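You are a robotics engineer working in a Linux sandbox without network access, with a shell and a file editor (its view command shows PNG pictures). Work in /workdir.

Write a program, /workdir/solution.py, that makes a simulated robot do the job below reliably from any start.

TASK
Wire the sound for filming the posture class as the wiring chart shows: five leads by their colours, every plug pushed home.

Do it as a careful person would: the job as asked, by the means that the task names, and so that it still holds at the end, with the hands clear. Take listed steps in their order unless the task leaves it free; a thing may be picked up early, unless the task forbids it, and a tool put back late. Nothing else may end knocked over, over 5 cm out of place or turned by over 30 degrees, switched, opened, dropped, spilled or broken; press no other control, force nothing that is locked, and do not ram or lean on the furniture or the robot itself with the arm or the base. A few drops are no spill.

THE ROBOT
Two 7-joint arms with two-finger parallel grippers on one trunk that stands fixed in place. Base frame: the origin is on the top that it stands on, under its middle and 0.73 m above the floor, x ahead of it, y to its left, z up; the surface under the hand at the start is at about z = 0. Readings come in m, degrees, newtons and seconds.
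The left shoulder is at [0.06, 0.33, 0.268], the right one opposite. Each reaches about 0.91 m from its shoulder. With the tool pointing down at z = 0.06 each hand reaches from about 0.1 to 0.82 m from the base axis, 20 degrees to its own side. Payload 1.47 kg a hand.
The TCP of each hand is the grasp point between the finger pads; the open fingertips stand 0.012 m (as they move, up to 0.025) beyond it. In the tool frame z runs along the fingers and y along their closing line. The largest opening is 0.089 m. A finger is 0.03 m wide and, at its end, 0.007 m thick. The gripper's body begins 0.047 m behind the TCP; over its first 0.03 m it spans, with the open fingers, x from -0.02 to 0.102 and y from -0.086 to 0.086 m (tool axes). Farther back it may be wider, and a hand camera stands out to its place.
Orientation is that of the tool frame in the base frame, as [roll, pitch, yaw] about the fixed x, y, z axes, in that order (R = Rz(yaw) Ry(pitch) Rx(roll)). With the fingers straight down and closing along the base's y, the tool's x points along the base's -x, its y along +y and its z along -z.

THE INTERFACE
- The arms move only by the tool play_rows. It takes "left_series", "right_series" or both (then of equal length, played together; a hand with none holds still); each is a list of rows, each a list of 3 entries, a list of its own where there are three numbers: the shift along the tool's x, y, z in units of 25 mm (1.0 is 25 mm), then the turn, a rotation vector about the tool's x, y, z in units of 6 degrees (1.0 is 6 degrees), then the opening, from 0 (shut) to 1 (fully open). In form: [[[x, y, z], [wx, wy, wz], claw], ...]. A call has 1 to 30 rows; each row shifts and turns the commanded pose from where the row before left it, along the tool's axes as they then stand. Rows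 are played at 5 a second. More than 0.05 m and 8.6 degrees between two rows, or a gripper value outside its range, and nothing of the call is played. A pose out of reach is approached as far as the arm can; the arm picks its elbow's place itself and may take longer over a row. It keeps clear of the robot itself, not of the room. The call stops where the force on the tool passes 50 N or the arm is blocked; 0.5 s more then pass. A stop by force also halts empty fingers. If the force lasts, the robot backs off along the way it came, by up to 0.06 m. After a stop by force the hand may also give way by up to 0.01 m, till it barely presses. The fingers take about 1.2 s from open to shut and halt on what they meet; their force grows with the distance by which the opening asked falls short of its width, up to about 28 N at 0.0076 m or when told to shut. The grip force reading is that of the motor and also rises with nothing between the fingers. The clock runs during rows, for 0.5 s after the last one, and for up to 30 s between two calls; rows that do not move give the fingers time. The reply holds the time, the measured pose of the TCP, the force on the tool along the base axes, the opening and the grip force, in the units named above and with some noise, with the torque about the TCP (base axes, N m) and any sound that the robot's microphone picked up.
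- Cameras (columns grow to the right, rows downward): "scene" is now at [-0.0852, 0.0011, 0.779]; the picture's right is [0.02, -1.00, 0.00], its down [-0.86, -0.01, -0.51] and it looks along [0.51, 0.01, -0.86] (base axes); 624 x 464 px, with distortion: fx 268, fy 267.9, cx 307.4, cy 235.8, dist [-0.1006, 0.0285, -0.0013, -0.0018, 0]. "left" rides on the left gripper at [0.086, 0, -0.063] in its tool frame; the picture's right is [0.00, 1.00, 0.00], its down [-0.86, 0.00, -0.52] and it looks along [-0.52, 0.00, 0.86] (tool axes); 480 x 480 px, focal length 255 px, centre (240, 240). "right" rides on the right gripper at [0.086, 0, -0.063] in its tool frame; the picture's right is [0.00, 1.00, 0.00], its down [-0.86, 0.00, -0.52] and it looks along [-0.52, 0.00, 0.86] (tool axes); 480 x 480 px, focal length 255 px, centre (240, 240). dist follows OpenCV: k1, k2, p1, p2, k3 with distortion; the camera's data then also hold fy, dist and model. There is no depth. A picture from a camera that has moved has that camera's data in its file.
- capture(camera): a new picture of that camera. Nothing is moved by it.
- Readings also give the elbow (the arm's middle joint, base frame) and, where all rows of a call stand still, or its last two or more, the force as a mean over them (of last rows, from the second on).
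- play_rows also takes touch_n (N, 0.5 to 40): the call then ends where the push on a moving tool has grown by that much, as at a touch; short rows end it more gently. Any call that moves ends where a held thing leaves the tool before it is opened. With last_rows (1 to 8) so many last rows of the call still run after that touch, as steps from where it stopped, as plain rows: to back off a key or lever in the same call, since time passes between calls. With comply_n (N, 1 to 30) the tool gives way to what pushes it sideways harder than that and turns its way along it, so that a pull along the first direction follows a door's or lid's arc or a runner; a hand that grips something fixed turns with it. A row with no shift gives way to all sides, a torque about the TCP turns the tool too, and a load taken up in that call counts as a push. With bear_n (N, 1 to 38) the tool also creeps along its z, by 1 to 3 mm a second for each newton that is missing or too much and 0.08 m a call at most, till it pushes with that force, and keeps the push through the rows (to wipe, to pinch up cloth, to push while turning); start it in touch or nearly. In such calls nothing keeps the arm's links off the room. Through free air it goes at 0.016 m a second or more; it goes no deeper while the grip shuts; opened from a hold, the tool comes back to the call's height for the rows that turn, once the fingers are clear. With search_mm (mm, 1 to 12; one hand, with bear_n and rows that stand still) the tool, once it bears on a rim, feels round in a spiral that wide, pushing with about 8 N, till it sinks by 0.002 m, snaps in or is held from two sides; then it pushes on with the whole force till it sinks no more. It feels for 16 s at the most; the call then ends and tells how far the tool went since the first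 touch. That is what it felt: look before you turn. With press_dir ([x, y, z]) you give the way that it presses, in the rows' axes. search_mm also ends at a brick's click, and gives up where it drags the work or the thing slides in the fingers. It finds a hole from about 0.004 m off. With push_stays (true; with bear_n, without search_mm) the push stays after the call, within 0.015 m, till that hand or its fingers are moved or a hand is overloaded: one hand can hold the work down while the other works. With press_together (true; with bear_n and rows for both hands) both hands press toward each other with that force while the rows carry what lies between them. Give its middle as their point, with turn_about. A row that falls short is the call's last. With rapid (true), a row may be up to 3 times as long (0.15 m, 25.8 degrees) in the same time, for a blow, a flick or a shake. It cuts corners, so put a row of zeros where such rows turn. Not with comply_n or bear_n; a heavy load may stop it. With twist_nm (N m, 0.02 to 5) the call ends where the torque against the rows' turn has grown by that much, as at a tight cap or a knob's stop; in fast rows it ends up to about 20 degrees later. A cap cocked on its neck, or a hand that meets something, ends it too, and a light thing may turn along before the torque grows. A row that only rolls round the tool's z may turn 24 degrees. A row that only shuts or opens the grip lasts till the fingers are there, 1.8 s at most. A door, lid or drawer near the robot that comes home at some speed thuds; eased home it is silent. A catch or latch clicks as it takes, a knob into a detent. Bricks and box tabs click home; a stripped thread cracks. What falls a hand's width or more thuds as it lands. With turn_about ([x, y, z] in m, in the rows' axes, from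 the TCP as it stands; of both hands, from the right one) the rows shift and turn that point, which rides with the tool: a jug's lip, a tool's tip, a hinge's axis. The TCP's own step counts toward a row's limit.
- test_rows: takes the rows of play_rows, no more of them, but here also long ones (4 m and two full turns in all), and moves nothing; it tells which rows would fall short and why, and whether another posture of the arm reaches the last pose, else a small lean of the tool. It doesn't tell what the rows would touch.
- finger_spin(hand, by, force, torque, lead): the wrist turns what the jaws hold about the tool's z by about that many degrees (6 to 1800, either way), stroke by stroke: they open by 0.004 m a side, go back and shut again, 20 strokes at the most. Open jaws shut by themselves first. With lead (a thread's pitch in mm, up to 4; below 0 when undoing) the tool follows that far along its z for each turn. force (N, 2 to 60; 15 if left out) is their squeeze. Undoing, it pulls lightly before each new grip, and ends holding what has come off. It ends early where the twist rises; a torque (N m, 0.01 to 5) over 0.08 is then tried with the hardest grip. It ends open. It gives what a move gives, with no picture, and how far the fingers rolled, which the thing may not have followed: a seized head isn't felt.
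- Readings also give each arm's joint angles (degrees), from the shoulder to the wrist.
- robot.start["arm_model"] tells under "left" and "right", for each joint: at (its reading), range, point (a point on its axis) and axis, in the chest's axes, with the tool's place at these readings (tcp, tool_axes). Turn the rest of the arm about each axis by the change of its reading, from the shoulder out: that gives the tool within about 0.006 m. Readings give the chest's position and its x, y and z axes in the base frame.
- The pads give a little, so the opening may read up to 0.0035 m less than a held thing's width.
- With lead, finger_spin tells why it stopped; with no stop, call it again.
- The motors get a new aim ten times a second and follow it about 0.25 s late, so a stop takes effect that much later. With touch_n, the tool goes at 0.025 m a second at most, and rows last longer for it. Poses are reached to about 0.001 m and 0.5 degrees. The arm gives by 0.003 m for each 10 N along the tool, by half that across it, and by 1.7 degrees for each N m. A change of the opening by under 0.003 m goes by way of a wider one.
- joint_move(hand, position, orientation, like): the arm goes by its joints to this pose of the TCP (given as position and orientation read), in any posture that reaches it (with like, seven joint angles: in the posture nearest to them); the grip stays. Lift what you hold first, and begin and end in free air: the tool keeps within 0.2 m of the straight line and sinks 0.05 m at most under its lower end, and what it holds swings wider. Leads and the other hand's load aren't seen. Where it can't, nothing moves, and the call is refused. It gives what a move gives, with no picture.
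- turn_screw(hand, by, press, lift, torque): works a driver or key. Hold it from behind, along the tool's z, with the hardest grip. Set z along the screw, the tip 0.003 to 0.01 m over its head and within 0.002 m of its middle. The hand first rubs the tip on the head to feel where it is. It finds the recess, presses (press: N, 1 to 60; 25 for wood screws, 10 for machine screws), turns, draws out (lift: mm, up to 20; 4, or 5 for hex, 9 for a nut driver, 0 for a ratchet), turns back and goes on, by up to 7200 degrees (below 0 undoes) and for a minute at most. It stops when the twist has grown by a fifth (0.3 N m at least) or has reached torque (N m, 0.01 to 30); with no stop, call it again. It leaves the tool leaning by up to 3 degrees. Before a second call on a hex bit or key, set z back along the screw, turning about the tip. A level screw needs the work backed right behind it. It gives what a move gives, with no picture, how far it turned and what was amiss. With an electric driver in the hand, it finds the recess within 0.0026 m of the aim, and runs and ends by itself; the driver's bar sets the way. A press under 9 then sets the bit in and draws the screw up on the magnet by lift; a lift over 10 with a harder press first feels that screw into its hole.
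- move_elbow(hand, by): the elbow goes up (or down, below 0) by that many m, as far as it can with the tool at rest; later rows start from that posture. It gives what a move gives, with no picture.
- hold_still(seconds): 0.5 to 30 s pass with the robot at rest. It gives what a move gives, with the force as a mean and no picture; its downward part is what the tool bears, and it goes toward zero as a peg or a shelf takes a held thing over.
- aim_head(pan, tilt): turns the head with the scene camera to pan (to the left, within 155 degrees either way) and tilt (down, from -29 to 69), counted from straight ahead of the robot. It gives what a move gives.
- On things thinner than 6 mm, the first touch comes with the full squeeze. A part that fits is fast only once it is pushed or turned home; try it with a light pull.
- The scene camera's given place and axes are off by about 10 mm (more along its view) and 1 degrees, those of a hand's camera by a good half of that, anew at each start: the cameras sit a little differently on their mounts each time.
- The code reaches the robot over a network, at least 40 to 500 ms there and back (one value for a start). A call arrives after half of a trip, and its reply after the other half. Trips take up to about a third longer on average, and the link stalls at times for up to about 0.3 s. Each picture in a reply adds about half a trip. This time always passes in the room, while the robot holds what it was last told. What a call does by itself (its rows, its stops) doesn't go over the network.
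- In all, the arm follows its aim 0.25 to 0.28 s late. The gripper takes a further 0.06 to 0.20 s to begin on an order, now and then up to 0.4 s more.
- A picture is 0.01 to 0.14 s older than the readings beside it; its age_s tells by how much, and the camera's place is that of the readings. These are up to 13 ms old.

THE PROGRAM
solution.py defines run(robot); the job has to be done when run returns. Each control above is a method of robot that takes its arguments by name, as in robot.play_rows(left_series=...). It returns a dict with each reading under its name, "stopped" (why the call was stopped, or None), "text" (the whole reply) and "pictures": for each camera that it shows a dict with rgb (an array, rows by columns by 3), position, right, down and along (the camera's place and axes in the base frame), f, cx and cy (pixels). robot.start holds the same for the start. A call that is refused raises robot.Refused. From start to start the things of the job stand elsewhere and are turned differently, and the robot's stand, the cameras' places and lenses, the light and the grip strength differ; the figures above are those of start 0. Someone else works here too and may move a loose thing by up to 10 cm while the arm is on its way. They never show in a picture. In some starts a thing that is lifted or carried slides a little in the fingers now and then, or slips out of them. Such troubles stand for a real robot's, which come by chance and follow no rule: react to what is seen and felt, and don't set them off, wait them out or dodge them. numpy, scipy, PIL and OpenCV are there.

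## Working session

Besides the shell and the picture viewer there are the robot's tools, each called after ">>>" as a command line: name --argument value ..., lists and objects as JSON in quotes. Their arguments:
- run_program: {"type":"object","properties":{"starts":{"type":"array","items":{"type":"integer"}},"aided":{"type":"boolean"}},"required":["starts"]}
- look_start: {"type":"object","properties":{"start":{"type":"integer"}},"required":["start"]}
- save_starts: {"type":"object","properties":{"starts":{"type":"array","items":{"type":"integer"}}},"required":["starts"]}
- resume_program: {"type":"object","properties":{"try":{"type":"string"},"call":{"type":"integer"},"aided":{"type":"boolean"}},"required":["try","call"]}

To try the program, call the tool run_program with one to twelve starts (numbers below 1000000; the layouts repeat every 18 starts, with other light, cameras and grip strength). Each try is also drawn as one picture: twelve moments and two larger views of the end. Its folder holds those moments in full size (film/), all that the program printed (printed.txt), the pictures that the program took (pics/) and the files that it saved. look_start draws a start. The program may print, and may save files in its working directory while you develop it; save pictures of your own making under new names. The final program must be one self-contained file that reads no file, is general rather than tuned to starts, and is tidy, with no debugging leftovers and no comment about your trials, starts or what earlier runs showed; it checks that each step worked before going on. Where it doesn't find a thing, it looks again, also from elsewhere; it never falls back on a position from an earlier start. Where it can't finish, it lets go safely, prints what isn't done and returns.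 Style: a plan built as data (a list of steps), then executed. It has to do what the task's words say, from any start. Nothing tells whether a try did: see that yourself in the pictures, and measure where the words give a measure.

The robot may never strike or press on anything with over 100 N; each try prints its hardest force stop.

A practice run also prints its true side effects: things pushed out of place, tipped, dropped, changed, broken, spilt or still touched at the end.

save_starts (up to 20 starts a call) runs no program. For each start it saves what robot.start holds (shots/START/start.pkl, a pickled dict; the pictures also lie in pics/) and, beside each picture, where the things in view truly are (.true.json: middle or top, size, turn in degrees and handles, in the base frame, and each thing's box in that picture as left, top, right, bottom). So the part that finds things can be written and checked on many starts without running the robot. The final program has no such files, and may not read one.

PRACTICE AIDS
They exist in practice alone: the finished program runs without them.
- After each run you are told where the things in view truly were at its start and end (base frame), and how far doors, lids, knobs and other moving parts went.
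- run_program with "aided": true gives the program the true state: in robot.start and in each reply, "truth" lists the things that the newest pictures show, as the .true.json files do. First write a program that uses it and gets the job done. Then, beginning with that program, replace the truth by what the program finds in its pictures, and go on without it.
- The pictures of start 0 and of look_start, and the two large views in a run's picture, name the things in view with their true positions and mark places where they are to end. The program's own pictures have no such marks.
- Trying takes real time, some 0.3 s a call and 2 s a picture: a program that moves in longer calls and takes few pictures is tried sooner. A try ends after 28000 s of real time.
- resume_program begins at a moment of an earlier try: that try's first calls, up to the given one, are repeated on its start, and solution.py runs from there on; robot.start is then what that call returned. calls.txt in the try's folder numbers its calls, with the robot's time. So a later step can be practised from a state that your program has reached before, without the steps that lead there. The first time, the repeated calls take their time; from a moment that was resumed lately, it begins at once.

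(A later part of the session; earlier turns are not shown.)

```bash
cd /workdir && cat src/p2.py src/p3.py src/dev.py
```

```text
# ---------------------------------------------------------------- pictures

class View:
    """A hand camera's picture; its pose includes the arm's present estimate of the camera's mounting error."""

    def __init__(self, picture, arm):
        self.arm, self.rgb = arm, np.asarray(picture["rgb"])
        self.given_place = np.array(picture["position"], float)
        self.given_axes = np.stack([picture["right"], picture["down"], picture["along"]], axis=1).astype(float)
        self.focal, self.middle = picture["f"], np.array([picture["cx"], picture["cy"]])
        self.hand_pose, self.gap = arm.pose, arm.gap
        self.tints = {}

    def mounted(self, mount=None):
        mount = self.arm.mount if mount is None else mount
        return self.given_place + self.given_axes @ mount[:3], self.given_axes @ Rotation.from_rotvec(mount[3:]).as_matrix()

    @property
    def place(self):
        return self.mounted()[0]

    def project(self, points, mount=None):
        """Column and row of points, counted from the middle of the first pixel."""
        place, axes = self.mounted(mount)
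        local = (points - place) @ axes
        return self.focal * local[..., :2] / np.maximum(local[..., 2:], 1e-3) + self.middle - 0.5

    def ray(self, pixel):
        return unit(self.mounted()[1] @ np.r_[(pixel + 0.5 - self.middle) / self.focal, 1.0])

    def at_height(self, pixel, z):
        ray = self.ray(pixel)
        return self.place + ray * (z - self.place[2]) / ray[2]

    def sees(self, points, border=5):
        pixels = self.project(points)
        return np.all((pixels > border) & (pixels < np.array(self.rgb.shape[1::-1]) - 1 - border), axis=-1)

    def sample(self, image, points, outside=0.0):
        pixels = self.project(points).astype(np.float32)
        return cv2.remap(image, pixels[..., 0], pixels[..., 1], cv2.INTER_LINEAR,
                         borderMode=cv2.BORDER_CONSTANT, borderValue=outside)

    @property
    def grey(self):
        return self.rgb.astype(np.float32).mean(axis=2)

    def tint(self, lead):
        """How fully each pixel has the lead's colour, from 0 to 1."""
        if lead not in self.tints:
            rgb = cv2.GaussianBlur(self.rgb.astype(np.float32), (0, 0), 0.6) / self.arm.white.astype(np.float32)
            chroma = rgb @ np.exp(1j * np.radians(np.array([0, 120, 240]) - lead.hue)).astype(np.complex64)
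            pure = chroma.real - 3.5 * np.maximum(np.abs(chroma.imag) - 0.14 * chroma.real - 3, 0)
            self.tints[lead] = np.clip((pure / (rgb.max(axis=2) + 25) / lead.saturation - 0.15) / 0.7, 0, 1)
        return self.tints[lead]

    @cached_property
    def unhidden(self):
        """1 where no finger covers the picture, else 0."""
        (p, R), mask = self.hand_pose, np.ones(self.rgb.shape[:2], np.float32)
        for side in (-1, 1):
            for xs, ys, zs in (((-0.016, 0.016), (0, 0.009), (-0.02, 0.026)), ((-0.018, 0.018), (0.002, 0.042), (-0.06, -0.018))):
                corners = np.array([(x, side * (self.gap / 2 + y), z) for x, y, z in product(xs, ys, zs)])
                pixels = np.round(self.project(p + corners @ R.T)).astype(np.int32)
                cv2.fillConvexPoly(mask, cv2.convexHull(pixels), 0.0)
        return mask


def sheet(centre, ahead, left, half_length, half_width, step):
    """Points of a flat sheet: the rows run against the first direction, the columns against the second."""
    rows, columns = (step * np.arange(round(half / step), -round(half / step) - 1, -1) for half in (half_length, half_width))
    return centre + rows[:, None, None] * ahead + columns[None, :, None] * left


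def level_grid(centre, half_length, half_width, step, azimuth=0.0):
    return sheet(centre, heading(azimuth), heading(azimuth + 90), half_length, half_width, step)


def correlation(image, pattern, least_contrast):
    """Normalised correlation with a pattern of odd size, centred on each pixel; low where the image is flat."""
    pattern = (pattern - pattern.mean()) / pattern.std() / pattern.size
    size = pattern.shape[::-1]
    variance = cv2.blur(image * image, size) - cv2.blur(image, size) ** 2
    return cv2.filter2D(image, -1, pattern.astype(np.float32)) / np.sqrt(np.maximum(variance, least_contrast ** 2))


def peaks(score, least, apart):
    """Local maxima as (row, column, value), to a fraction of a pixel, best first."""
    tops = (score == cv2.dilate(score, np.ones((apart, apart), np.uint8))) & (score > least)
    found = []
    for i, j in np.argwhere(tops[1:-1, 1:-1]) + 1:
        offsets = [(a - c) / (2 * min(a - 2 * b + c, -1e-9)) for a, b, c in (score[i - 1:i + 2, j], score[i, j - 1:j + 2])]
        found.append((i + offsets[0], j + offsets[1], float(score[i, j])))
    return sorted(found, key=lambda peak: -peak[2])


def grid_point(grid, row, column):
    return grid[0, 0] + (grid[1, 0] - grid[0, 0]) * row + (grid[0, 1] - grid[0, 0]) * column


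def colour_cast(views):
    """The colour of the pale table in these pictures, relative to grey."""
    pixels = np.concatenate([view.rgb[:270:4, ::4].reshape(-1, 3) for view in views]).astype(float)
    brightness = pixels.mean(axis=1)
    pale = (brightness > np.median(brightness)) & (pixels.max(axis=1) < 250)
    return np.median(pixels[pale] / brightness[pale, None], axis=0) if pale.any() else np.ones(3)


# ---------------------------------------------------------------- sockets

def find_rings(view, centre, half_length, half_width, scales=(1.0,), least=0.84):
    """Pixels of the white socket rings that show about a level area, best first."""
    step = 0.0006
    grid = level_grid(centre, half_length + 0.014, half_width + 0.014, step)
    image = view.sample(view.grey, grid)
    score = np.zeros_like(image)
    for scale in scales:
        half = round(1.35 * RING_RADIUS * scale / step)
        r = np.hypot(*np.mgrid[-half:half + 1, -half:half + 1]) * step / scale
        for hole in HOLE_RADII:
            ring = np.clip((RING_RADIUS - r) / 0.0016 + 0.5, 0, 1) * np.clip((r - hole) / 0.0016 + 0.5, 0, 1)
            score = np.maximum(score, correlation(image, ring, 12))
    spots = [grid_point(grid, row, column) for row, column, _ in peaks(score, least, 21)]
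    return [view.project(spot) for spot in spots if view.sees(spot, 14)]


def nearest_point(places, rays):
    across = np.eye(3) - rays[:, :, None] * rays[:, None, :]
    return np.linalg.solve(across.sum(axis=0) + 1e-9 * np.eye(3), apply(across, places).sum(axis=0))


def group_sightings(sightings, tolerance, least_views):
    """Sorts (view, pixel) sightings into groups whose rays meet in one point on top of a device."""
    places = np.array([view.place for view, _ in sightings])
    rays = np.array([view.ray(pixel) for view, pixel in sightings])
    heights = np.arange(0.02, 0.1, tolerance / 3)
    trials = (places[:, None] + rays[:, None] * ((heights - places[:, 2:]) / rays[:, 2:])[..., None]).reshape(-1, 3)
    misses = norm(np.cross(trials[:, None] - places, rays))
    groups = []
    while True:
        best = np.maximum(1 - (misses / tolerance) ** 2, 0).sum(axis=1).argmax()
        members = {}
        for i in np.argsort(-misses[best]):
            if misses[best, i] < tolerance:
                members[sightings[i][0]] = i
        chosen = list(members.values())
        if len(chosen) < least_views:
            return groups
        misses[:, chosen] = np.inf
        if norm(np.cross(rays[chosen][:, None], rays[chosen])).max() > 0.2:
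            groups.append((nearest_point(places[chosen], rays[chosen]), [sightings[i] for i in chosen]))


def calibrate(arms, groups):
    """Fits both cameras' mounting errors and the rings' places to the sightings; gives the typical miss in pixels."""
    by_view = {}
    for k, (_, sightings) in enumerate(groups):
        for view, pixel in sightings:
            by_view.setdefault(view, []).append((k, *pixel))
    by_view = {view: np.array(rows) for view, rows in by_view.items()}

    def misses(x):
        mounts, points = dict(zip(arms, x[:12].reshape(2, 6))), x[12:].reshape(-1, 3)
        errors = [view.project(points[rows[:, 0].astype(int)], mounts[view.arm]) - rows[:, 1:] for view, rows in by_view.items()]
        return np.r_[np.concatenate(errors).ravel() / 0.25, x[:12] / np.tile([0.008] * 3 + [0.015] * 3, 2)]

    guess = np.concatenate([arm.mount for arm in arms] + [point for point, _ in groups])
    fit = least_squares(misses, guess, loss="soft_l1", x_scale=0.001, max_nfev=60)
    for arm, mount in zip(arms, fit.x[:12].reshape(2, 6)):
        arm.mount = mount
    return np.median(np.abs(fit.fun[:-12])) * 0.25


def label_pattern(label, step):
    """The word as it is printed before its socket, white on black."""
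    sheet = Image.new("L", (400, 80))
    ImageDraw.Draw(sheet).text((10, 10), label, fill=255, font=ImageFont.load_default(48), stroke_width=1)
    width, height = PANELS[label].lettering
    word = np.asarray(sheet.crop(sheet.getbbox()).resize((round(width / step), round(height / step)), Image.BOX), np.float32)
    rows, columns = (round(size / step) + 1 - have for size, have in zip((0.009, 0.036), word.shape))
    word = np.pad(word, ((rows // 2, rows - rows // 2), (columns // 2, columns - columns // 2)))
    return cv2.GaussianBlur(word, (0, 0), 0.0007 / step)


def read_label(place, views, labels):
    """For each label: how well it matches the print before the ring, and the device's turn at the best match."""
    step, turns = 0.0005, np.arange(-60, 61, 2.5)
    patterns, greys = [label_pattern(label, step) for label in labels], [view.grey for view in views]
    scores = []
    for turn in turns:
        grid = level_grid(place - heading(turn) * LABEL_AHEAD, 0.005, 0.019, step, turn)
        strip = np.mean([view.sample(grey, grid) for view, grey in zip(views, greys)], axis=0)
        scores.append([cv2.matchTemplate(strip, pattern, cv2.TM_CCOEFF_NORMED).max() for pattern in patterns])
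    return np.max(scores, axis=0), turns[np.argmax(scores, axis=0)]


def name_sockets(groups, least_merit):
    """Gives each label the ring whose print and height suit it, where there is one."""
    labels = list(PANELS)
    if not groups:
        return {}
    readings = [read_label(place, [view for view, _ in sightings], labels) for place, sightings in groups]
    tops = np.array([PANELS[label].top for label in labels])
    merit = np.array([match - np.minimum(np.abs(place[2] - tops) / 0.02, 1) for (match, _), (place, _) in zip(readings, groups)])
    merit = np.maximum(merit, least_merit)
    log('merits', merit.max(axis=0).round(2))  #DEV
    return {labels[j]: Socket(labels[j], groups[i][0], readings[i][1][j])
            for i, j in zip(*linear_sum_assignment(-merit)) if merit[i, j] > least_merit}


# ---------------------------------------------------------------- plugs

def match_plug(view, tint, lead, spot, normal, directions):
    """The plug near the spot, square to the normal and in one of the directions, that best suits the colour."""
    r = lead.radius
    t, u = np.meshgrid(np.arange(0.012, -0.0461, -0.001), np.abs(np.arange(-0.016, 0.0161, 0.001)), indexing="ij")
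    inside = [(t < -0.001) & (t > -BODY / 2) & (u < r - 0.001), (t < -BODY / 2) & (t > -BODY) & (u < r - 0.001),
              (t < -BODY - 0.003) & (u < 0.002)]
    outside = [(t > 0.003) & (u < r), (t < 0) & (t > -BODY) & (u > r + 0.003), (t < -BODY - 0.006) & (u > 0.0055) & (u < r + 0.004)]
    pattern = sum(sign * zone / zone.sum() for sign, zones in ((1, inside), (-1, outside)) for zone in zones) / 3
    best = -np.inf, None
    for direction in directions:
        grid = sheet(spot, direction, np.cross(normal, direction), 0.046, 0.026, 0.001)
        _, score, _, (j, i) = cv2.minMaxLoc(cv2.matchTemplate(view.sample(tint, grid), pattern.astype(np.float32), cv2.TM_CCORR))
        if score > best[0]:
            best = score, Plug(lead, grid[i + 12, j + 16], direction)
    return best


def lying_plugs(view, lead):
    """Plugs of the lead that seem to lie on the table in this picture, as (score, plug)."""
    tint, unhidden = view.tint(lead), view.unhidden
    table = level_grid(np.array([0.24, 0, lead.radius]), 0.36, 0.64, 0.002)
    steep = norm((table - view.place)[..., :2]) < 1.2 * view.place[2]
    plump = cv2.GaussianBlur(view.sample(tint, table), (0, 0), lead.radius / 0.003) * steep
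    found = []
    for row, column, _ in peaks(plump, 0.55, 9)[:30]:
        score, plug = match_plug(view, tint, lead, grid_point(table, row, column), UP, heading(np.arange(0, 360, 10.0)))
        if score > 0.6 and view.sample(unhidden, plug.at(np.linspace(-0.04, 0.008, 7))[None]).min() > 0.5:
            found.append((score, plug))
    return found


def outline_distance(view, pixels, plug, stretch, radius):
    """How far each pixel lies outside the picture of a stretch of the plug's axis, thickened to a cylinder."""
    ends = plug.at(np.array(stretch))
    across = unit(np.cross(plug.direction, ends[0] - view.place))
    circle = np.radians(np.arange(0, 360, 7.5))[:, None]
    rim = radius * (np.cos(circle) * across + np.sin(circle) * np.cross(plug.direction, across))
    outline = view.project(ends[:, None] + rim).reshape(-1, 2)
    (x0, y0), (x1, y1) = view.project(ends[0] + rim[0]), view.project(ends[1] + rim[0])
    (x2, y2), (x3, y3) = view.project(ends[0] - rim[0]), view.project(ends[1] - rim[0])
    sides = np.array([np.arctan2(x1 - x0, y0 - y1), np.arctan2(x3 - x2, y2 - y3)])
    angles = np.r_[sides, sides + np.pi, sides.mean() + circle[::2, 0]]
    normals = np.stack([np.cos(angles), np.sin(angles)])
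    return (pixels @ normals - (outline @ normals).max(axis=0)).max(axis=1)


def fit_plug(guess, views, leeway):
    """Fits the plug's outline to its colour in the pictures; gives the plug and how much of the colour is amiss.

    The leeway says how freely the fit may leave the guess: along, sideways, upwards, in yaw and in pitch.
    """
    lead, plug = guess.lead, guess
    side = unit(np.cross(UP, guess.direction))
    axes = np.stack([guess.direction, side, np.cross(guess.direction, side)], axis=1)

    def moved(x):
        return Plug(lead, guess.shoulder + axes @ x[:3], unit(axes @ np.r_[1, x[3:5]]))

    def patch(view, reach):
        corners = view.project(plug.at(np.array([-BODY - RELIEF, 0])))
        scale = view.focal / norm(plug.shoulder - view.place)
        border = 1.5 * scale * (lead.radius + reach)
        low, high = np.clip([corners.min(axis=0) - border, corners.max(axis=0) + border], 0, len(view.rgb) - 1).astype(int)
        pixels = np.mgrid[low[0]:high[0] + 1, low[1]:high[1] + 1].reshape(2, -1).T
        columns, rows = pixels.T
        others = sum(view.tint(other)[rows, columns] for other in LEADS if other != lead)
        use = (view.unhidden[rows, columns] > 0) & (others < 0.25)
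        use &= outline_distance(view, pixels, plug, (-BODY, 0), lead.radius) < scale * reach + 1
        if dot(view.place - plug.shoulder, plug.direction) > 0:
            use &= outline_distance(view, pixels, plug, (0, lead.pin), lead.radius / 3) > 1.5
        return view, pixels[use], view.tint(lead)[rows, columns][use]

    def misses(x, softness):
        trial, errors = moved(x), []
        for (view, pixels, tint), swell in zip(patches, x[5:]):
            outside = np.minimum(outline_distance(view, pixels, trial, (-BODY, 0), lead.radius),
                                 outline_distance(view, pixels, trial, (-BODY - RELIEF, -BODY), lead.radius * 0.55))
            errors.append(0.5 - 0.5 * np.tanh((outside - swell * 1000) / softness) - tint)
        return np.concatenate(errors + [x[:5] / leeway, x[5:] * 2000])

    x = np.zeros(5 + len(views))
    for reach, softness in ((0.006, 2.5), (0.003, 1.2)):
        patches = [patch(view, reach) for view in views]
        if min(len(pixels) for _, pixels, _ in patches) < 60:
            return guess, 1.0
        fit = least_squares(misses, x, args=(softness,), x_scale=[0.001] * 3 + [0.05] * 2 + [0.001] * len(views), max_nfev=12)
        x, plug = fit.x, moved(fit.x)
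    return plug, float(np.mean(fit.fun ** 2))


def held_plug(view, guess):
    """The plug between the pads, from its outline in the holding hand's picture; None if it does not show there.

    The picture tells its place along its axis and across the pads, but not how deep it sits between them.
    """
    lead, side, step = guess.lead, view.hand_pose[1][:, 1], 0.0002
    along, across = np.arange(-0.044, 0.044, step), np.arange(-0.013, 0.013, step)
    bulge = np.sqrt(np.maximum(lead.radius ** 2 - across ** 2, 0))[:, None] * np.cross(side, guess.direction)
    flat = guess.at(along)[:, None] + across[:, None] * side
    shades = np.sqrt(view.rgb.astype(np.float32))

    def rise(profile, reach):
        return ndimage.convolve1d(profile, np.r_[np.ones(reach), 0, -np.ones(reach)] / reach, axis=0)

    face = (flat + bulge)[:, np.abs(across) < 0.8 * lead.radius]
    fading = -rise(np.quantile(view.sample(view.tint(lead), face), 0.5, axis=1), 20) * (np.abs(along) < 0.014)
    if fading.max() < 0.25:
        return None
    sharp = np.median(norm(rise(view.sample(shades, face), 4)), axis=1)
    shoulder = along[np.argmax(sharp * np.exp(-((along - along[fading.argmax()] + 0.0005) / 0.003) ** 2))]
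    edges = np.sqrt(norm(ndimage.gaussian_filter(view.sample(shades, flat), (8, 1.5, 0), order=(0, 1, 0))))
    ahead = np.r_[np.arange(-0.026, -0.001, 0.001), np.arange(0.002, lead.pin - 0.003, 0.001)]
    half = np.where(ahead < 0, lead.radius, lead.pin_radius)
    offset, slope = (grid.reshape(-1, 1) for grid in np.meshgrid(np.arange(-0.0025, 0.0026, 0.0001), np.arange(-0.08, 0.081, 0.01)))
    scores = -3 * slope[:, 0] ** 2
    for sign in (-1, 1):
        places = np.broadcast_arrays((shoulder + ahead - along[0]) / step, (offset + slope * ahead + sign * half - across[0]) / step)
        scores = scores + ndimage.map_coordinates(edges, places, order=1).mean(axis=1)
    best = scores.argmax()
    return Plug(lead, guess.at(shoulder) + side * offset[best], unit(guess.direction + side * slope[best]))


def colouring(views, points, leads, plug=None):
    """For each picture: how surely the points have the colour of these leads, the plug aside; NaN where they are hidden."""
    layers = np.full((len(views), *points.shape[:-1]), np.nan, np.float32)
    for layer, view in zip(layers, views):
        colour = sum(view.sample(view.tint(lead), points) for lead in leads)
        if plug is not None:
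            pixels = view.project(points).reshape(-1, 2)
            own = np.minimum(outline_distance(view, pixels, plug, (-BODY, 0), plug.lead.radius + 0.002),
                             outline_distance(view, pixels, plug, (-BODY - RELIEF, -BODY), 0.0055))
            colour = colour - (own < 0.5).reshape(colour.shape) * view.sample(view.tint(plug.lead), points)
        np.copyto(layer, np.clip(2.5 * colour - 0.5, 0, 1), where=view.sample(view.unhidden, points) > 0.5)
    return layers


def covered(views, points, leads, plug=None):
    """How surely a cable runs through the points, going by two in three of the pictures that show them."""
    layers = colouring(views, points, leads, plug)
    shown = np.isfinite(layers).sum(axis=0)
    if not views:
        return shown
    return np.where(shown > len(views) // 4, np.take_along_axis(np.sort(layers, axis=0), shown[None] // 3, axis=0)[0], 0.0)


def overhung(views, points, leads):
    """The share of the pictures in which a cable lies on the points or hangs before them."""
    layers = colouring(views, points, leads)
    return np.nansum(layers, axis=0) / np.maximum(np.isfinite(layers).sum(axis=0), 1)


def follow_cable(views, lead, point, direction, length):
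    """Follows a cable by its colour from a point where it runs in that direction; gives points 1 cm apart.

    Two pictures do not tell its height, so with no more than that it is taken to run level.
    """
    spread, course = np.arange(-0.8, 0.81, 0.05), []
    aside, rise = (grid.reshape(-1, 1) for grid in np.meshgrid(spread, spread if len(views) > 2 else [0.0]))
    while len(course) < length / 0.01:
        left = heading(azimuth_of(direction) + 90)
        fan = unit(direction + aside * left + rise * np.cross(direction, left))
        support = covered(views, point + fan[:, None] * np.linspace(0.003, 0.021, 10)[:, None], [lead]).mean(axis=1)
        if support.max() < 0.35:
            break
        best = fan[np.argmax(support * (fan @ direction))]
        direction = unit((support ** 6 * (fan @ best > 0.95)) @ fan)
        point = np.maximum(point + direction * 0.01, [-np.inf, -np.inf, CABLE_RADIUS])
        course.append(point)
    return course


def cable_behind(views, plug, length):
    return follow_cable(views, plug.lead, np.r_[plug.at(-BODY - RELIEF)[:2], CABLE_RADIUS], -plug.direction, length)


def overlaid(views, lead):
    """How much each other lead lies on top of this one: its colour where the lead's own has a short gap."""
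    totals = dict.fromkeys(LEADS, 0.0)
    table = level_grid(np.array([0.24, 0, 0.004]), 0.2, 0.46, 0.001)
    for view in views:
        own = (view.sample(view.tint(lead), table) > 0.3).astype(np.uint8)
        gaps = cv2.morphologyEx(own, cv2.MORPH_CLOSE, np.ones((3, 31), np.uint8)) - own
        gaps = gaps * view.sample(view.unhidden, table)
        for other in LEADS:
            totals[other] += (view.sample(view.tint(other), table) * gaps).sum() * (other != lead) / len(views)
    return totals


import re  #DEV
LOG=open('log.txt','w')  #DEV
def log(*a): print(re.sub(' +',' ',' '.join(str(x) for x in a)).replace('\n',''),file=LOG,flush=True)  #DEV
def truth(cell,plug):  #DEV
    T=[t for t in cell.reading.get('truth',[]) if t['name']==plug.lead.colour+' plug']  #DEV
    c=plug.at((plug.lead.pin-0.038)/2)  #DEV
    if T: t=min(T,key=lambda t:norm(np.array(t['centre'])-c)); return 'TRUE '+str(((t['centre']-c)*1000).round(1))+' tilt '+str(t['tilt'])  #DEV
def brief(arm):  #DEV
    r=arm.cell.reading  #DEV
    return f"F={r[arm.name+'_force']} gap={arm.gap} "+' '.join(re.findall(r'heard: [a-z, ]+',r['text']))+' '+re.sub(r'stopped in row \d+ \(\w+ hand\): ','',r['stopped'] or '')[:14]  #DEV
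Grasp.__repr__=lambda g:f'G({g.back*1000:.0f},{g.skew},{g.lean},{g.roll})'+(f"C z{g.level*1000:.0f}" if g.on_cable else "")  #DEV
SEEN={}  #DEV
def watch(cell,control,reply):  #DEV
    for t in reply.get('truth',[]):  #DEV
        if 'plug' in t['name'] or 'roller' in t['name'] or 'lead' in t['name'] or 'centre' not in t: continue  #DEV
        a=SEEN.setdefault(t['name'],[t,t]); c=np.array(t['centre'])  #DEV
        if norm(c-a[1]['centre'])>0.008 or abs(wrap(t.get('yaw',0)-a[1].get('yaw',0)))>6:  #DEV
            log('MOVED',t['name'],'t',cell.reading['time'],'total',((c-a[0]['centre'])*1000).round(),wrap(t.get('yaw',0)-a[0].get('yaw',0))); a[1]=t  #DEV
    if 'thud' in reply['text']: log('THUD',cell.reading['time'])  #DEV
```

```bash
cd /workdir && sed -n 1,470p src/p4.py
```

```text
# ---------------------------------------------------------------- grasps

GRIP_BACK = 0.022
SHIFT_LIFT = 0.04
JUST_OFF = 0.0008


@dataclass(frozen=True)
class Grasp:
    """A way to take a lying plug: how far behind its shoulder, and how the hand is turned, leant and rolled.

    Farther back the grasp is on the cable, which may run aside of the plug's axis, bent away from it and at a higher level.
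    """
    back: float = GRIP_BACK
    skew: float = 0
    lean: float = 50
    roll: float = 0
    aside: float = 0
    bend: float = 0
    level: float = JUST_OFF

    @property
    def on_cable(self):
        return np.hypot(self.back, self.aside) > BODY + RELIEF

    @property
    def penalty(self):
        place = 2.5 + 15 * (np.hypot(self.back, self.aside) + self.level) if self.on_cable else 50 * abs(self.back - 0.016)
        return place + abs(wrap(2 * self.skew)) / 6.5 + abs(self.roll) / 4

    @property
    def tread(self):
        """Half the length over which the pads come down beside the plug."""
        return 0.008 if self.lean > 40 else 0.016

    def width(self, lead):
        return 2 * (CABLE_RADIUS if self.on_cable else lead.radius)

    def gap(self, lead):
        a, play = np.radians(self.skew), 0.005 if self.on_cable else 0.002 if self.roll else 0.0035
        return self.width(lead) / abs(np.cos(a)) + 2 * (self.tread * abs(np.tan(a)) + play)

    def spot(self, plug):
        return np.r_[(plug.at(-self.back) + self.aside * np.cross(UP, plug.direction))[:2], self.width(plug.lead) / 2]

    def azimuth(self, plug):
        return azimuth_of(plug.direction) + self.bend + self.skew

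    def pose(self, plug):
        """The hand's pose with the fingers astride the plug and their lowest corner at the grasp's level."""
        roll = axis_rotation(heading(self.azimuth(plug)), np.radians(self.roll))
        R = roll @ leaning(self.azimuth(plug), self.lean)
        p = self.spot(plug) - R @ [-FINGER_HALF * np.sign(self.lean), 0, FINGER_END]
        outer = self.gap(plug.lead) / 2 + FINGER_THICK
        lowest = min((p + R @ [x, y, FINGER_END])[2] for x, y in product((-FINGER_HALF, FINGER_HALF), (-outer, outer)))
        return p + roll[:, 2] * (self.level - lowest) / roll[2, 2], R

    def squared(self, plug):
        """The plug as it lies once the pads have shut on it."""
        direction = heading(azimuth_of(plug.direction) + wrap(2 * self.skew) / 2)
        return Plug(plug.lead, plug.at(-self.back) + direction * self.back, direction)

    def crowding(self, plug, views):
        """Square millimetres of stray cable under the fingers and between them; at a cable, also of what runs over it."""
        grid = level_grid(np.r_[self.spot(plug)[:2], self.level + 0.002], self.tread - 0.001,
                          self.gap(plug.lead) / 2 + FINGER_THICK, 0.001, self.azimuth(plug))
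        others = set(LEADS) - {plug.lead}
        if self.on_cable:
            return overhung(views, grid, others).sum()
        return (covered(views, grid, others) if self.back > BODY else covered(views, grid, LEADS, plug)).sum()


APPROACH_PENALTIES = {0: 0, 15: 0.4, -15: 0.6, 30: 1.2, -30: 2.5, 45: 3, -45: 5}
RAKE_STROKES = (None, (-0.003, 0.026), (-0.003, 0.032), (0.022, -0.004))
PLUGGING_GRASPS = [Grasp(skew=skew) for skew in (0, 6, -6, 12, -12)]
SHIFTING_GRASPS = [Grasp(back, skew + reverse, lean, roll)
                   for back, reverse in product((0.022, 0.014, 0.006, 0.033), (0, 180))
                   for skew, lean, roll in [*product((0, 15, -15, 30, -30), (50, 25, 0), (0,)),
                                            *product((0, 15, -15), (0, 25), (10, -10, 18, -18))]]


def cable_grasps(plug, course):
    """Grasps along the course of the cable behind the plug."""
    grasps = []
    for nearer, point, farther in islice(zip(course, course[1:], course[2:]), 0, None, 2):
        offset, bend = point - plug.shoulder, azimuth_of(nearer - farther) - azimuth_of(plug.direction)
        levels = {max(point[2] - sink, JUST_OFF) for sink in (0.008, 0.0017)} if point[2] > 0.008 else {JUST_OFF}
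        grasps += [Grasp(-dot(offset, plug.direction), reverse, lean, 0, dot(offset, np.cross(UP, plug.direction)), bend, level)
                   for reverse, lean, level in product((0, 180), (0, 30), levels)]
    return [grasp for grasp in grasps if grasp.on_cable]


def trailing(end, start, goal):
    """Where the end of a cable comes to lie when a point of it is drawn over the table from the start to the goal."""
    tail, way = (end - start) * [1, 1, 0], (goal - start) * [1, 1, 0]
    angle = 2 * np.arctan(np.tan(angle_about(UP, -way, tail) / 2) * np.exp(-norm(way) / norm(tail)))
    return goal + norm(tail) * heading(azimuth_of(-way) + np.degrees(angle))


def upright_pose(held, place, approach):
    """The hand's pose, reaching in towards that azimuth, with the held plug upright and its shoulder at the place."""
    R = leaning(approach + 180, -40)
    pointing = R @ held.direction
    R = axis_rotation(unit(pointing - UP), np.pi) @ axis_rotation(pointing, np.pi) @ R
    return place - R @ held.shoulder, R


def in_tool(plug, pose):
    return plug.carried(pose, (np.zeros(3), np.eye(3)))


def in_room(held, pose):
    return held.carried((np.zeros(3), np.eye(3)), pose)


def at_level(pose, z):
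    return np.r_[pose[0][:2], z], pose[1]


def effort(plug, place):
    """How much of a move it is from where a plug lies to another place."""
    return norm(place.at(-GRIP_BACK) - plug.at(-GRIP_BACK)) / 0.06 + abs(np.degrees(angle_about(UP, plug.direction, place.direction))) / 25


def picking_stops(pose, height):
    """Stops to look at a plug, take it and lift it to that height, each with the room that it needs."""
    return [(shifted(pose, UP * 0.09), 0.012), (shifted(pose, UP * 0.035), 0.0005), (pose, 0.0005),
            (at_level(pose, height), 0.015 if height > 0.1 else 0.0005)]


def plugging_stops(held, socket, approach):
    """Stops backwards: with the plug home, over the socket, and in the air before it."""
    home = upright_pose(held, socket.place, approach)
    hover = shifted(home, UP * (held.lead.pin + 0.012))
    before = at_level(shifted(hover, -heading(approach) * 0.07), max(CARRY_HEIGHT, hover[0][2]))
    return [(home, 0.0005), (hover, 0.004), (before, 0.015)]


def held_aloft(arm, grip, tilt):
    """The pose that holds a gripped device up and forward, with its underside tilted towards the other arm."""
    return grip[0] + [-0.06, 0, 0.095], axis_rotation(heading(0), np.radians(-arm.side * tilt)) @ grip[1]


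@dataclass
class Move:
    """A planned pick; without an approach the plug is only to be shifted to a better place."""
    cost: float
    arm: Arm
    plug: Plug
    grasp: Grasp
    posture: np.ndarray
    approach: float = None

    def resembles(self, arm, pose):
        p, R = self.grasp.pose(self.plug)
        return arm is self.arm and norm(p - pose[0]) < 0.03 and turn_between(R, pose[1]) < 20


class HoleFinder:
    """What is believed about where the hole's mouth lies from the pin's tip: ahead, to the left and upwards.

    A light tap stops on the panel or, near the hole, lower down in its funnel; each tap narrows the belief.
    """

    STEP = 0.00025

    def __init__(self, lead, doubt):
        self.width, self.depth = lead.pin_radius * 1.2, lead.pin_radius * 1.3
        self.ahead, self.left, self.up = np.meshgrid(*(np.arange(-reach, reach, self.STEP) for reach in (0.011, 0.004, 0.005)), indexing="ij")
        self.belief = np.prod([(1 + (offset / spread) ** 2) ** -power for offset, spread, power in
                               ((self.ahead, doubt, 1.2), (self.left, 0.001, 2), (self.up + 0.0005, 0.0014, 3))], axis=0)

    def miss(self, spot):
        return np.hypot(self.ahead - spot[0], self.left - spot[1])

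    def aim(self):
        """The most promising spot for the next tap, at the likeliest level of the panel."""
        best = ndimage.gaussian_filter(self.belief.sum(axis=2), 0.35 * self.width / self.STEP, mode="constant").argmax()
        return np.array([self.ahead[..., 0].flat[best], self.left[..., 0].flat[best], np.average(self.up, weights=self.belief)])

    def note_tap(self, spot):
        """Takes in where a tap stopped; gives the chance that the pin is in the funnel."""
        miss = self.miss(spot)
        level = self.up - self.depth * np.maximum(1 - miss / self.width, 0)
        self.belief *= np.exp(-0.5 * ((spot[2] - level) / 0.0004) ** 2) + 0.01 + 0.3 * ((miss < 0.0007) & (spot[2] < level))
        self.belief /= self.belief.sum()
        return self.belief[miss < 0.6 * self.width].sum()

    def note_refusal(self, spot):
        """Takes in that the pin did not slide in when it was pressed here."""
        self.belief *= np.clip(self.miss(spot) / (0.6 * self.width), 0.45, 1) ** 3


# ---------------------------------------------------------------- the workplace

SURVEY_STANDS = [((0.33, 0.25, 0.34), 0, 10), ((0.42, 0.40, 0.35), 120, 5), ((0.38, 0.04, 0.31), 50, 10),
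                 ((0.17, -0.04, 0.21), 25, 58), ((0.3, -0.2, 0.34), 0, 10)]
MORE_SURVEY_STANDS = [((0.46, 0.44, 0.38), 150, 5), ((0.3, 0.46, 0.33), 0, 20), ((0.24, -0.3, 0.23), 10, 50),
                      ((0.44, -0.3, 0.38), 60, 0)]
OVERVIEW_STANDS = [((0.25, 0.21, 0.38), 0, 12)]
MORE_OVERVIEW_STANDS = [((0.38, 0.3, 0.38), 0, 5), ((0.3, 0.46, 0.36), 0, 10), ((0.16, 0.06, 0.33), 0, 5), ((0.36, 0.04, 0.34), 30, 5)]


class Cell:
    """The robot at its table, with what it has seen there."""

    def __init__(self, robot):
        self.robot, self.reading = robot, robot.start
        self.arms = {name: Arm(self, name) for name in HANDS}
        self.sockets, self.views, self.snapped = {}, [], False

    def call(self, control, **arguments):
        try:
            reply = getattr(self.robot, control)(**arguments)
        except self.robot.Refused as refusal:
            log("refused", control, refusal, np.round(arguments.get("like", 0)), [a.joints.round() for a in self.arms.values()], arguments.get("hand"))  #DEV
            raise Refusal(f"{control} was refused: {refusal}") from None
        self.reading = {**self.reading, **reply}
        self.snapped |= "snap" in reply["text"]
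        watch(self, control, reply)  #DEV
        return reply

    def anchors(self, lead):
        """Where the lead rises from the sockets that it is plugged into."""
        return [socket.place + UP * (BODY + RELIEF) for socket in self.sockets.values() if socket.lead == lead]

    def obstacles(self):
        """Upright boxes over the wall, the door, the chart, the things to the right, the devices and their plugs."""
        wall = (0.95, 0, 0, 0.25, 1.0, 1.5)
        if len(self.sockets) < len(PANELS):
            return [wall, (0.82, 0.93, 0, 0.25, 0.5, 1.5), (0.78, 0, 0, 0.25, 1.0, 0.28), (0.4, -0.8, 0, 0.25, 0.42, 0.06),
                    (0.46, 0, 0, 0.14, 0.55, 0.12), (0.48, 0.33, 0, 0.12, 0.18, 0.19)]
        x, y, _ = self.sockets["MUSIC"].place
        return [wall, (x + 0.45, y + 0.98, 0, 0.25, 0.5, 1.5),
                (x + 0.3, y + 0.04, 0, 0.18, 0.22, 0.1), (x + 0.3, y + 0.04, 0, 0.135, 0.22, 0.27),
                (0.3, y - 0.8, 0, 0.2, 0.42, 0.055), (0.7, -0.9, 0, 0.2, 0.42, 0.3)] + self.device_boxes()

    def device_boxes(self):
        standing = [(*socket.place[:2], 0, socket.lead.radius, socket.lead.radius, socket.place[2] + BODY + RELIEF)
                    for socket in self.sockets.values() if socket.lead]
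        return standing + [box for socket in self.sockets.values() for box in socket.device_boxes()]

    def among_leads(self, places, allowed=0.0):
        """Whether a hand at these places would be low over the devices, where the plugged leads arch."""
        front = min((socket.place[0] - 0.03 for socket in self.sockets.values() if socket.lead), default=np.inf)
        return (places[:, 0] > max(front, allowed + 0.02)) & (np.abs(places[:, 1]) < 0.5) & (places[:, 2] < 0.27)

    # ------------------------------------------------------------ looking

    def looks(self, stands):
        """Pictures from stands of (camera place, azimuth, tilt), given for the left arm and mirrored for the right."""
        views = []
        for arm in sorted(self.arms.values(), key=lambda arm: arm.side * arm.pose[0][1]):
            for (x, y, z), azimuth, tilt in stands:
                for make_room in (y < 0.2, True):
                    try:
                        if make_room:
                            arm.other.park()
                        arm.go(camera_pose((x, y * arm.side, z), azimuth * arm.side, tilt))
                        arm.set_gap(FULL_GAP)
                        views.append(arm.look())
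                        break
                    except Setback:
                        log("stand", (x, y, z))  #DEV
                        continue
        return views

    def survey(self, wanted):
        """Finds and names the empty sockets, these above all; the first time, it also learns how the hand cameras sit."""
        arms, sightings, views, found = list(self.arms.values()), [], [], {}
        for stands in (SURVEY_STANDS, MORE_SURVEY_STANDS):
            new = self.looks(stands)
            views += new
            sightings += [(view, pixel) for view in new
                          for pixel in find_rings(view, np.array([0.45, 0, 0.045]), 0.2, 0.58, scales=(0.93, 1.1))]
            if sightings and not self.sockets:
                for tolerance in (0.014, 0.004):
                    calibrate(arms, group_sightings(sightings, tolerance, 2))
            if sightings:
                found = name_sockets(group_sightings(sightings, 0.002, 2), 0.45 if self.sockets else 0.25)
            if wanted <= set(found):
                break
        log("survey", {k: ((v.place - self.sockets[k].place) * 1000).round() for k, v in found.items() if k in self.sockets})  #DEV
        if not self.sockets:
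            if not wanted <= set(found):
                raise Setback("not all of the sockets were found")
            for arm in arms:
                arm.white = colour_cast([view for view in views if view.arm is arm])
            self.sockets = found
        moved = [socket for label, socket in found.items()
                 if not self.sockets[label].lead and norm(socket.place - self.sockets[label].place) < 0.16]
        for socket in moved:
            self.relocate(self.sockets[socket.label], socket.place, socket.turn)
        for socket in moved:
            self.sockets[socket.label].place = socket.place

    def relocate(self, socket, place, turn):
        """Notes a socket's new place; the other sockets of the mixer go with it."""
        R, old, by = axis_rotation(UP, np.radians(turn - socket.turn)), socket.place, turn - socket.turn
        for other in self.sockets.values():
            if other is socket or other.on_mixer and socket.on_mixer:
                other.place, other.turn = place + R @ (other.place - old), other.turn + by

    def track(self, socket):
        """Checks a socket's place in the last pictures; if no ring of its device is where it was, surveys afresh."""
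        neighbours = [other for other in self.sockets.values() if other.on_mixer and socket.on_mixer and not other.lead]
        for ring in [socket] + neighbours:
            places = [view.at_height(pixel, ring.place[2]) for view, pixel in self.ring_sightings(ring, self.views)]
            if places and norm(np.mean(places, axis=0) - ring.place) < (0.008 if ring is socket else 0.003):
                return self.relocate(ring, np.mean(places, axis=0), ring.turn)
        self.survey({socket.label})

    def ring_sightings(self, socket, views):
        """The socket's ring in those pictures that show it about where it was; farther off, its label must suit."""
        sightings = []
        for view in views:
            for pixel in find_rings(view, socket.place, 0.008, 0.008, least=0.8)[:1]:
                place = view.at_height(pixel, socket.place[2])
                if norm(place - socket.place) < 0.005 or read_label(place, [view], list(PANELS))[0].argmax() == list(PANELS).index(socket.label):
                    sightings.append((view, pixel))
        return sightings

    def loose_plugs(self, lead, views):
        """The lead's plugs that lie on the table, the surest first; what shows on other things or in a socket is none."""
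        plugs, things = [], self.obstacles()
        seen = [(score, plug, view) for view in views for score, plug in lying_plugs(view, lead) if score > 0.68]
        for _, plug, view in sorted(seen, key=lambda sighting: -sighting[0]):
            middle = plug.at(-BODY / 2)
            apart = all(norm(middle - other.at(-BODY / 2)) > 0.015 for other in plugs)
            sight_line = np.linspace(middle + UP * 0.006, view.place, 200)
            if apart and box_distance(sight_line, things).min() > 0:
                plugs.append(plug)
        return plugs

    def look_over(self):
        self.views = self.looks(OVERVIEW_STANDS)

    def look_further(self):
        if len(self.views) <= 2 * len(OVERVIEW_STANDS):
            self.views += self.looks(MORE_OVERVIEW_STANDS)

    def find_plugs(self, lead):
        """The lead's ends that are not plugged in, from the last look over the table and from more places if need be."""
        wanted = 2 - len(self.anchors(lead))
        if len(self.loose_plugs(lead, self.views)) < wanted:
            self.look_further()
        return self.loose_plugs(lead, self.views)[:wanted]

    def free_end(self, lead, partner):
        """For a plug that does not lie plain to see: a stand-in, as far as may be from the other end's socket, and its cable."""
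        plane, points = level_grid(np.array([self.sockets["MUSIC"].place[0] - 0.12, 0, 0]), 0.24, 0.48, 0.003), []
        for layer in (plane + UP * z for z in np.arange(CABLE_RADIUS, 0.1, 0.005)):
            points += list(layer[covered(self.views, layer, [lead]) > 0.8])
        things = self.obstacles()
        points = [point for point in points if box_distance(point, things) > 0]
        for point in sorted(points, key=lambda point: -norm(point - partner.place))[:200:10]:
            course = max((follow_cable(self.views, lead, point, unit(heading(azimuth) + UP * rise), 0.25)
                          for azimuth, rise in product(range(0, 360, 60), (0, 1.5))), key=len)
            if len(course) > 8:
                return Plug(lead, np.r_[point[:2], lead.radius], heading(azimuth_of(point - course[4]))), course[3:]
        raise Setback(f"the free end of the {lead.colour} lead cannot be made out")

    # ------------------------------------------------------------ planning

    def has_room(self, grasp, plug):
        """Whether the hand fits at the plug, and the plug can turn square to the pads."""
        (p, R), balls, boxes = grasp.pose(plug), hand_balls(grasp.gap(plug.lead)), self.obstacles()
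        tip = grasp.squared(plug).at(plug.lead.pin)
        return ((box_distance(p + balls[:, :3] @ R.T, boxes) - balls[:, 3]).min() > 0.0005
                and (grasp.skew % 180 == 0 or box_distance(tip, boxes) > 0.003))

    def ranked(self, grasps, plug, views, most_crowding):
        """The grasps that have room and are not too crowded, as (penalty, grasp), the best first."""
        crowded = [(grasp.crowding(plug, views), grasp) for grasp in grasps if self.has_room(grasp, plug)]
        return sorted(((grasp.penalty + crowding / 4, grasp) for crowding, grasp in crowded if crowding <= most_crowding),
                      key=lambda pair: pair[0])

    def plugging_routes(self, arm, held, socket):
        """The ways from the air before the socket into it, as (cost, approach, posture before it), the best first."""
        found = []
        for approach, penalty in APPROACH_PENALTIES.items():
            chains, costs = arm.routes(plugging_stops(held, socket, approach), gap=2 * held.lead.radius + 0.009, other_at=Arm.PARKED)
            penalty += 2 * socket.failed_approaches.count(approach)
            found += [(cost + penalty, approach, chain[-1]) for chain, cost in zip(chains[::4], costs[::4])]
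        return sorted(found, key=lambda route: route[0])

    def plan_plugging(self, plug, socket, views, arms, inertia=0.0):
        """The best way to take the plug so that it can go straight into the socket, if there is one that is not awkward."""
        grasps, moves = self.ranked(PLUGGING_GRASPS, plug, views, 12)[:4 if views else 1], []
        for arm in arms:
            ends, pairs = None, []
            for penalty, grasp in grasps:
                pose = grasp.pose(plug)
                if any(move.resembles(arm, pose) for move in socket.earlier_moves):
                    continue
                held = in_tool(grasp.squared(plug), pose)
                chains, costs = arm.routes(picking_stops(pose, CARRY_HEIGHT), gap=grasp.gap(plug.lead), other_at=Arm.PARKED)
                if len(chains) and ends is None:
                    ends = self.plugging_routes(arm, held, socket)
                for (chain, cost), (more, approach, before) in product(zip(chains[::3], costs[::3]), ends or []):
                    total = penalty + cost + more + norm(before - chain[-1]) / 60 + inertia * norm(chain[0] - arm.joints)
                    if total < 22 + 2 * len(socket.failed_approaches):
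                        pairs.append((Move(total, arm, plug, grasp, chain[0], approach), chain[-1], before, held))
            pairs.sort(key=lambda pair: pair[0].cost)
            moves += islice((move for move, lifted, before, held in pairs[:10] + pairs[10:400:6]
                             if arm.line_is_clear(lifted, before, held, gap=2 * plug.lead.radius, other_at=Arm.PARKED)), 1)
        return min(moves, key=lambda move: move.cost, default=None)

    def plan_shifting(self, grasps, arms, shunned, plug, views, present):
        """The best of these ways to take the plug or its cable at all; an arm that is present is preferred, and as it stands."""
        ranked = self.ranked(grasps, plug, views, 70)
        for choice, inertia in [([present], 0.02)] * bool(present) + [(arms, 0.0)]:
            best = None
            for (penalty, grasp), arm in product(ranked, choice):
                pose = grasp.pose(plug)
                if best is not None and penalty + 0.5 > best.cost:
                    break
                if any(move.resembles(arm, pose) for move in shunned):
                    continue
                chains, costs = arm.routes(picking_stops(pose, pose[0][2] + SHIFT_LIFT), gap=grasp.gap(plug.lead), other_at=Arm.PARKED)
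                costs = costs + penalty + inertia * norm(chains[:, 0] - arm.joints)
                if len(chains) and (best is None or costs.min() < best.cost):
                    best = Move(costs.min(), arm, plug, grasp, chains[costs.argmin(), 0])
            if best:
                return best
        raise Setback(f"no hand can get at the {plug.lead.colour} lead's end")

    def plan_move(self, socket, plug, views, present):
        """A move into the socket, or else to a better place, unlike those that came to nothing before."""
        arms = list(self.arms.values())
        move = present and self.plan_plugging(plug, socket, views, [present], 0.02) or self.plan_plugging(plug, socket, views, arms)
        return move or self.plan_shifting(SHIFTING_GRASPS + cable_grasps(plug, cable_behind(views, plug, 0.22)),
                                          arms, socket.earlier_moves, plug, views, present)

    def free_places(self, plug, grasp, shunned):
        """Places to lay the plug, clear of cables and within its lead's reach, as (cost, plug), the best first."""
        lead, grip, front = plug.lead, grasp.spot(plug), self.sockets["MUSIC"].place[0] - 0.08
        table = level_grid(np.array([0.24, 0, 0.003]), 0.2, 0.45, 0.003)
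        clutter = overhung(self.views, table, set(LEADS) - {lead}) + 0.3 * covered(self.views, table, [lead], plug)
        clutter, places = cv2.blur(clutter, (17, 17)), []
        leash = min(0.27, lead.length - norm(grip - plug.shoulder) - 0.11)
        for row, column, turn in product(range(0, len(table), 6), range(0, table.shape[1], 9), (0, 25, -25, 50, -50, 80, -80)):
            spot, direction = np.r_[table[row, column, :2], lead.radius], heading(azimuth_of(plug.direction) + turn)
            place = Plug(lead, spot + direction * GRIP_BACK, direction)
            goal = grasp.spot(place)
            if (all(0.15 < x < front + 0.02 * beside and abs(y) < 0.38 for beside, (x, y, _) in enumerate((spot, goal)))
                    and all(norm(goal - anchor) < max(leash, norm(grip - anchor) + 0.02) for anchor in self.anchors(lead))):
                if grasp.on_cable:
                    lag = norm((trailing(plug.shoulder, grip, goal) - place.shoulder)[:2]) / 0.007
                else:
                    lag = max(dot(plug.shoulder - place.shoulder, plug.direction), 0) / 0.05
                repeats = sum(np.exp(-(norm(place.shoulder - earlier) / 0.06) ** 2) for earlier in shunned)
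                places.append((effort(plug, place) + lag + 8 * repeats + 150 * clutter[row, column], place))
        return sorted(places, key=lambda pair: pair[0])

    def resting_places(self, hold, socket):
        """The free places to try: first those from which the plug goes easily into the socket, then those on the way."""
        places = self.free_places(hold.plug, hold.grasp, socket.plug_places[:-1] if socket else [])
        rated = ((cost, place, self.plan_plugging(place, socket, [], self.arms.values())) for cost, place in places[:500] if socket)
        handy = sorted(islice(((cost + move.cost, place) for cost, place, move in rated if move), 25), key=lambda pair: pair[0])
        if handy:
            places.sort(key=lambda pair: pair[0] + 2 * effort(pair[1], handy[0][1]))
        return [place for _, place in handy + places[:400]]

    # ------------------------------------------------------------ taking and laying down

    def look_closely(self, arm, plug):
        """The lying plug as the hand over it sees it, and that picture."""
        view = arm.look()
        score, seen = match_plug(view, view.tint(plug.lead), plug.lead, plug.at(-0.016), UP,
```

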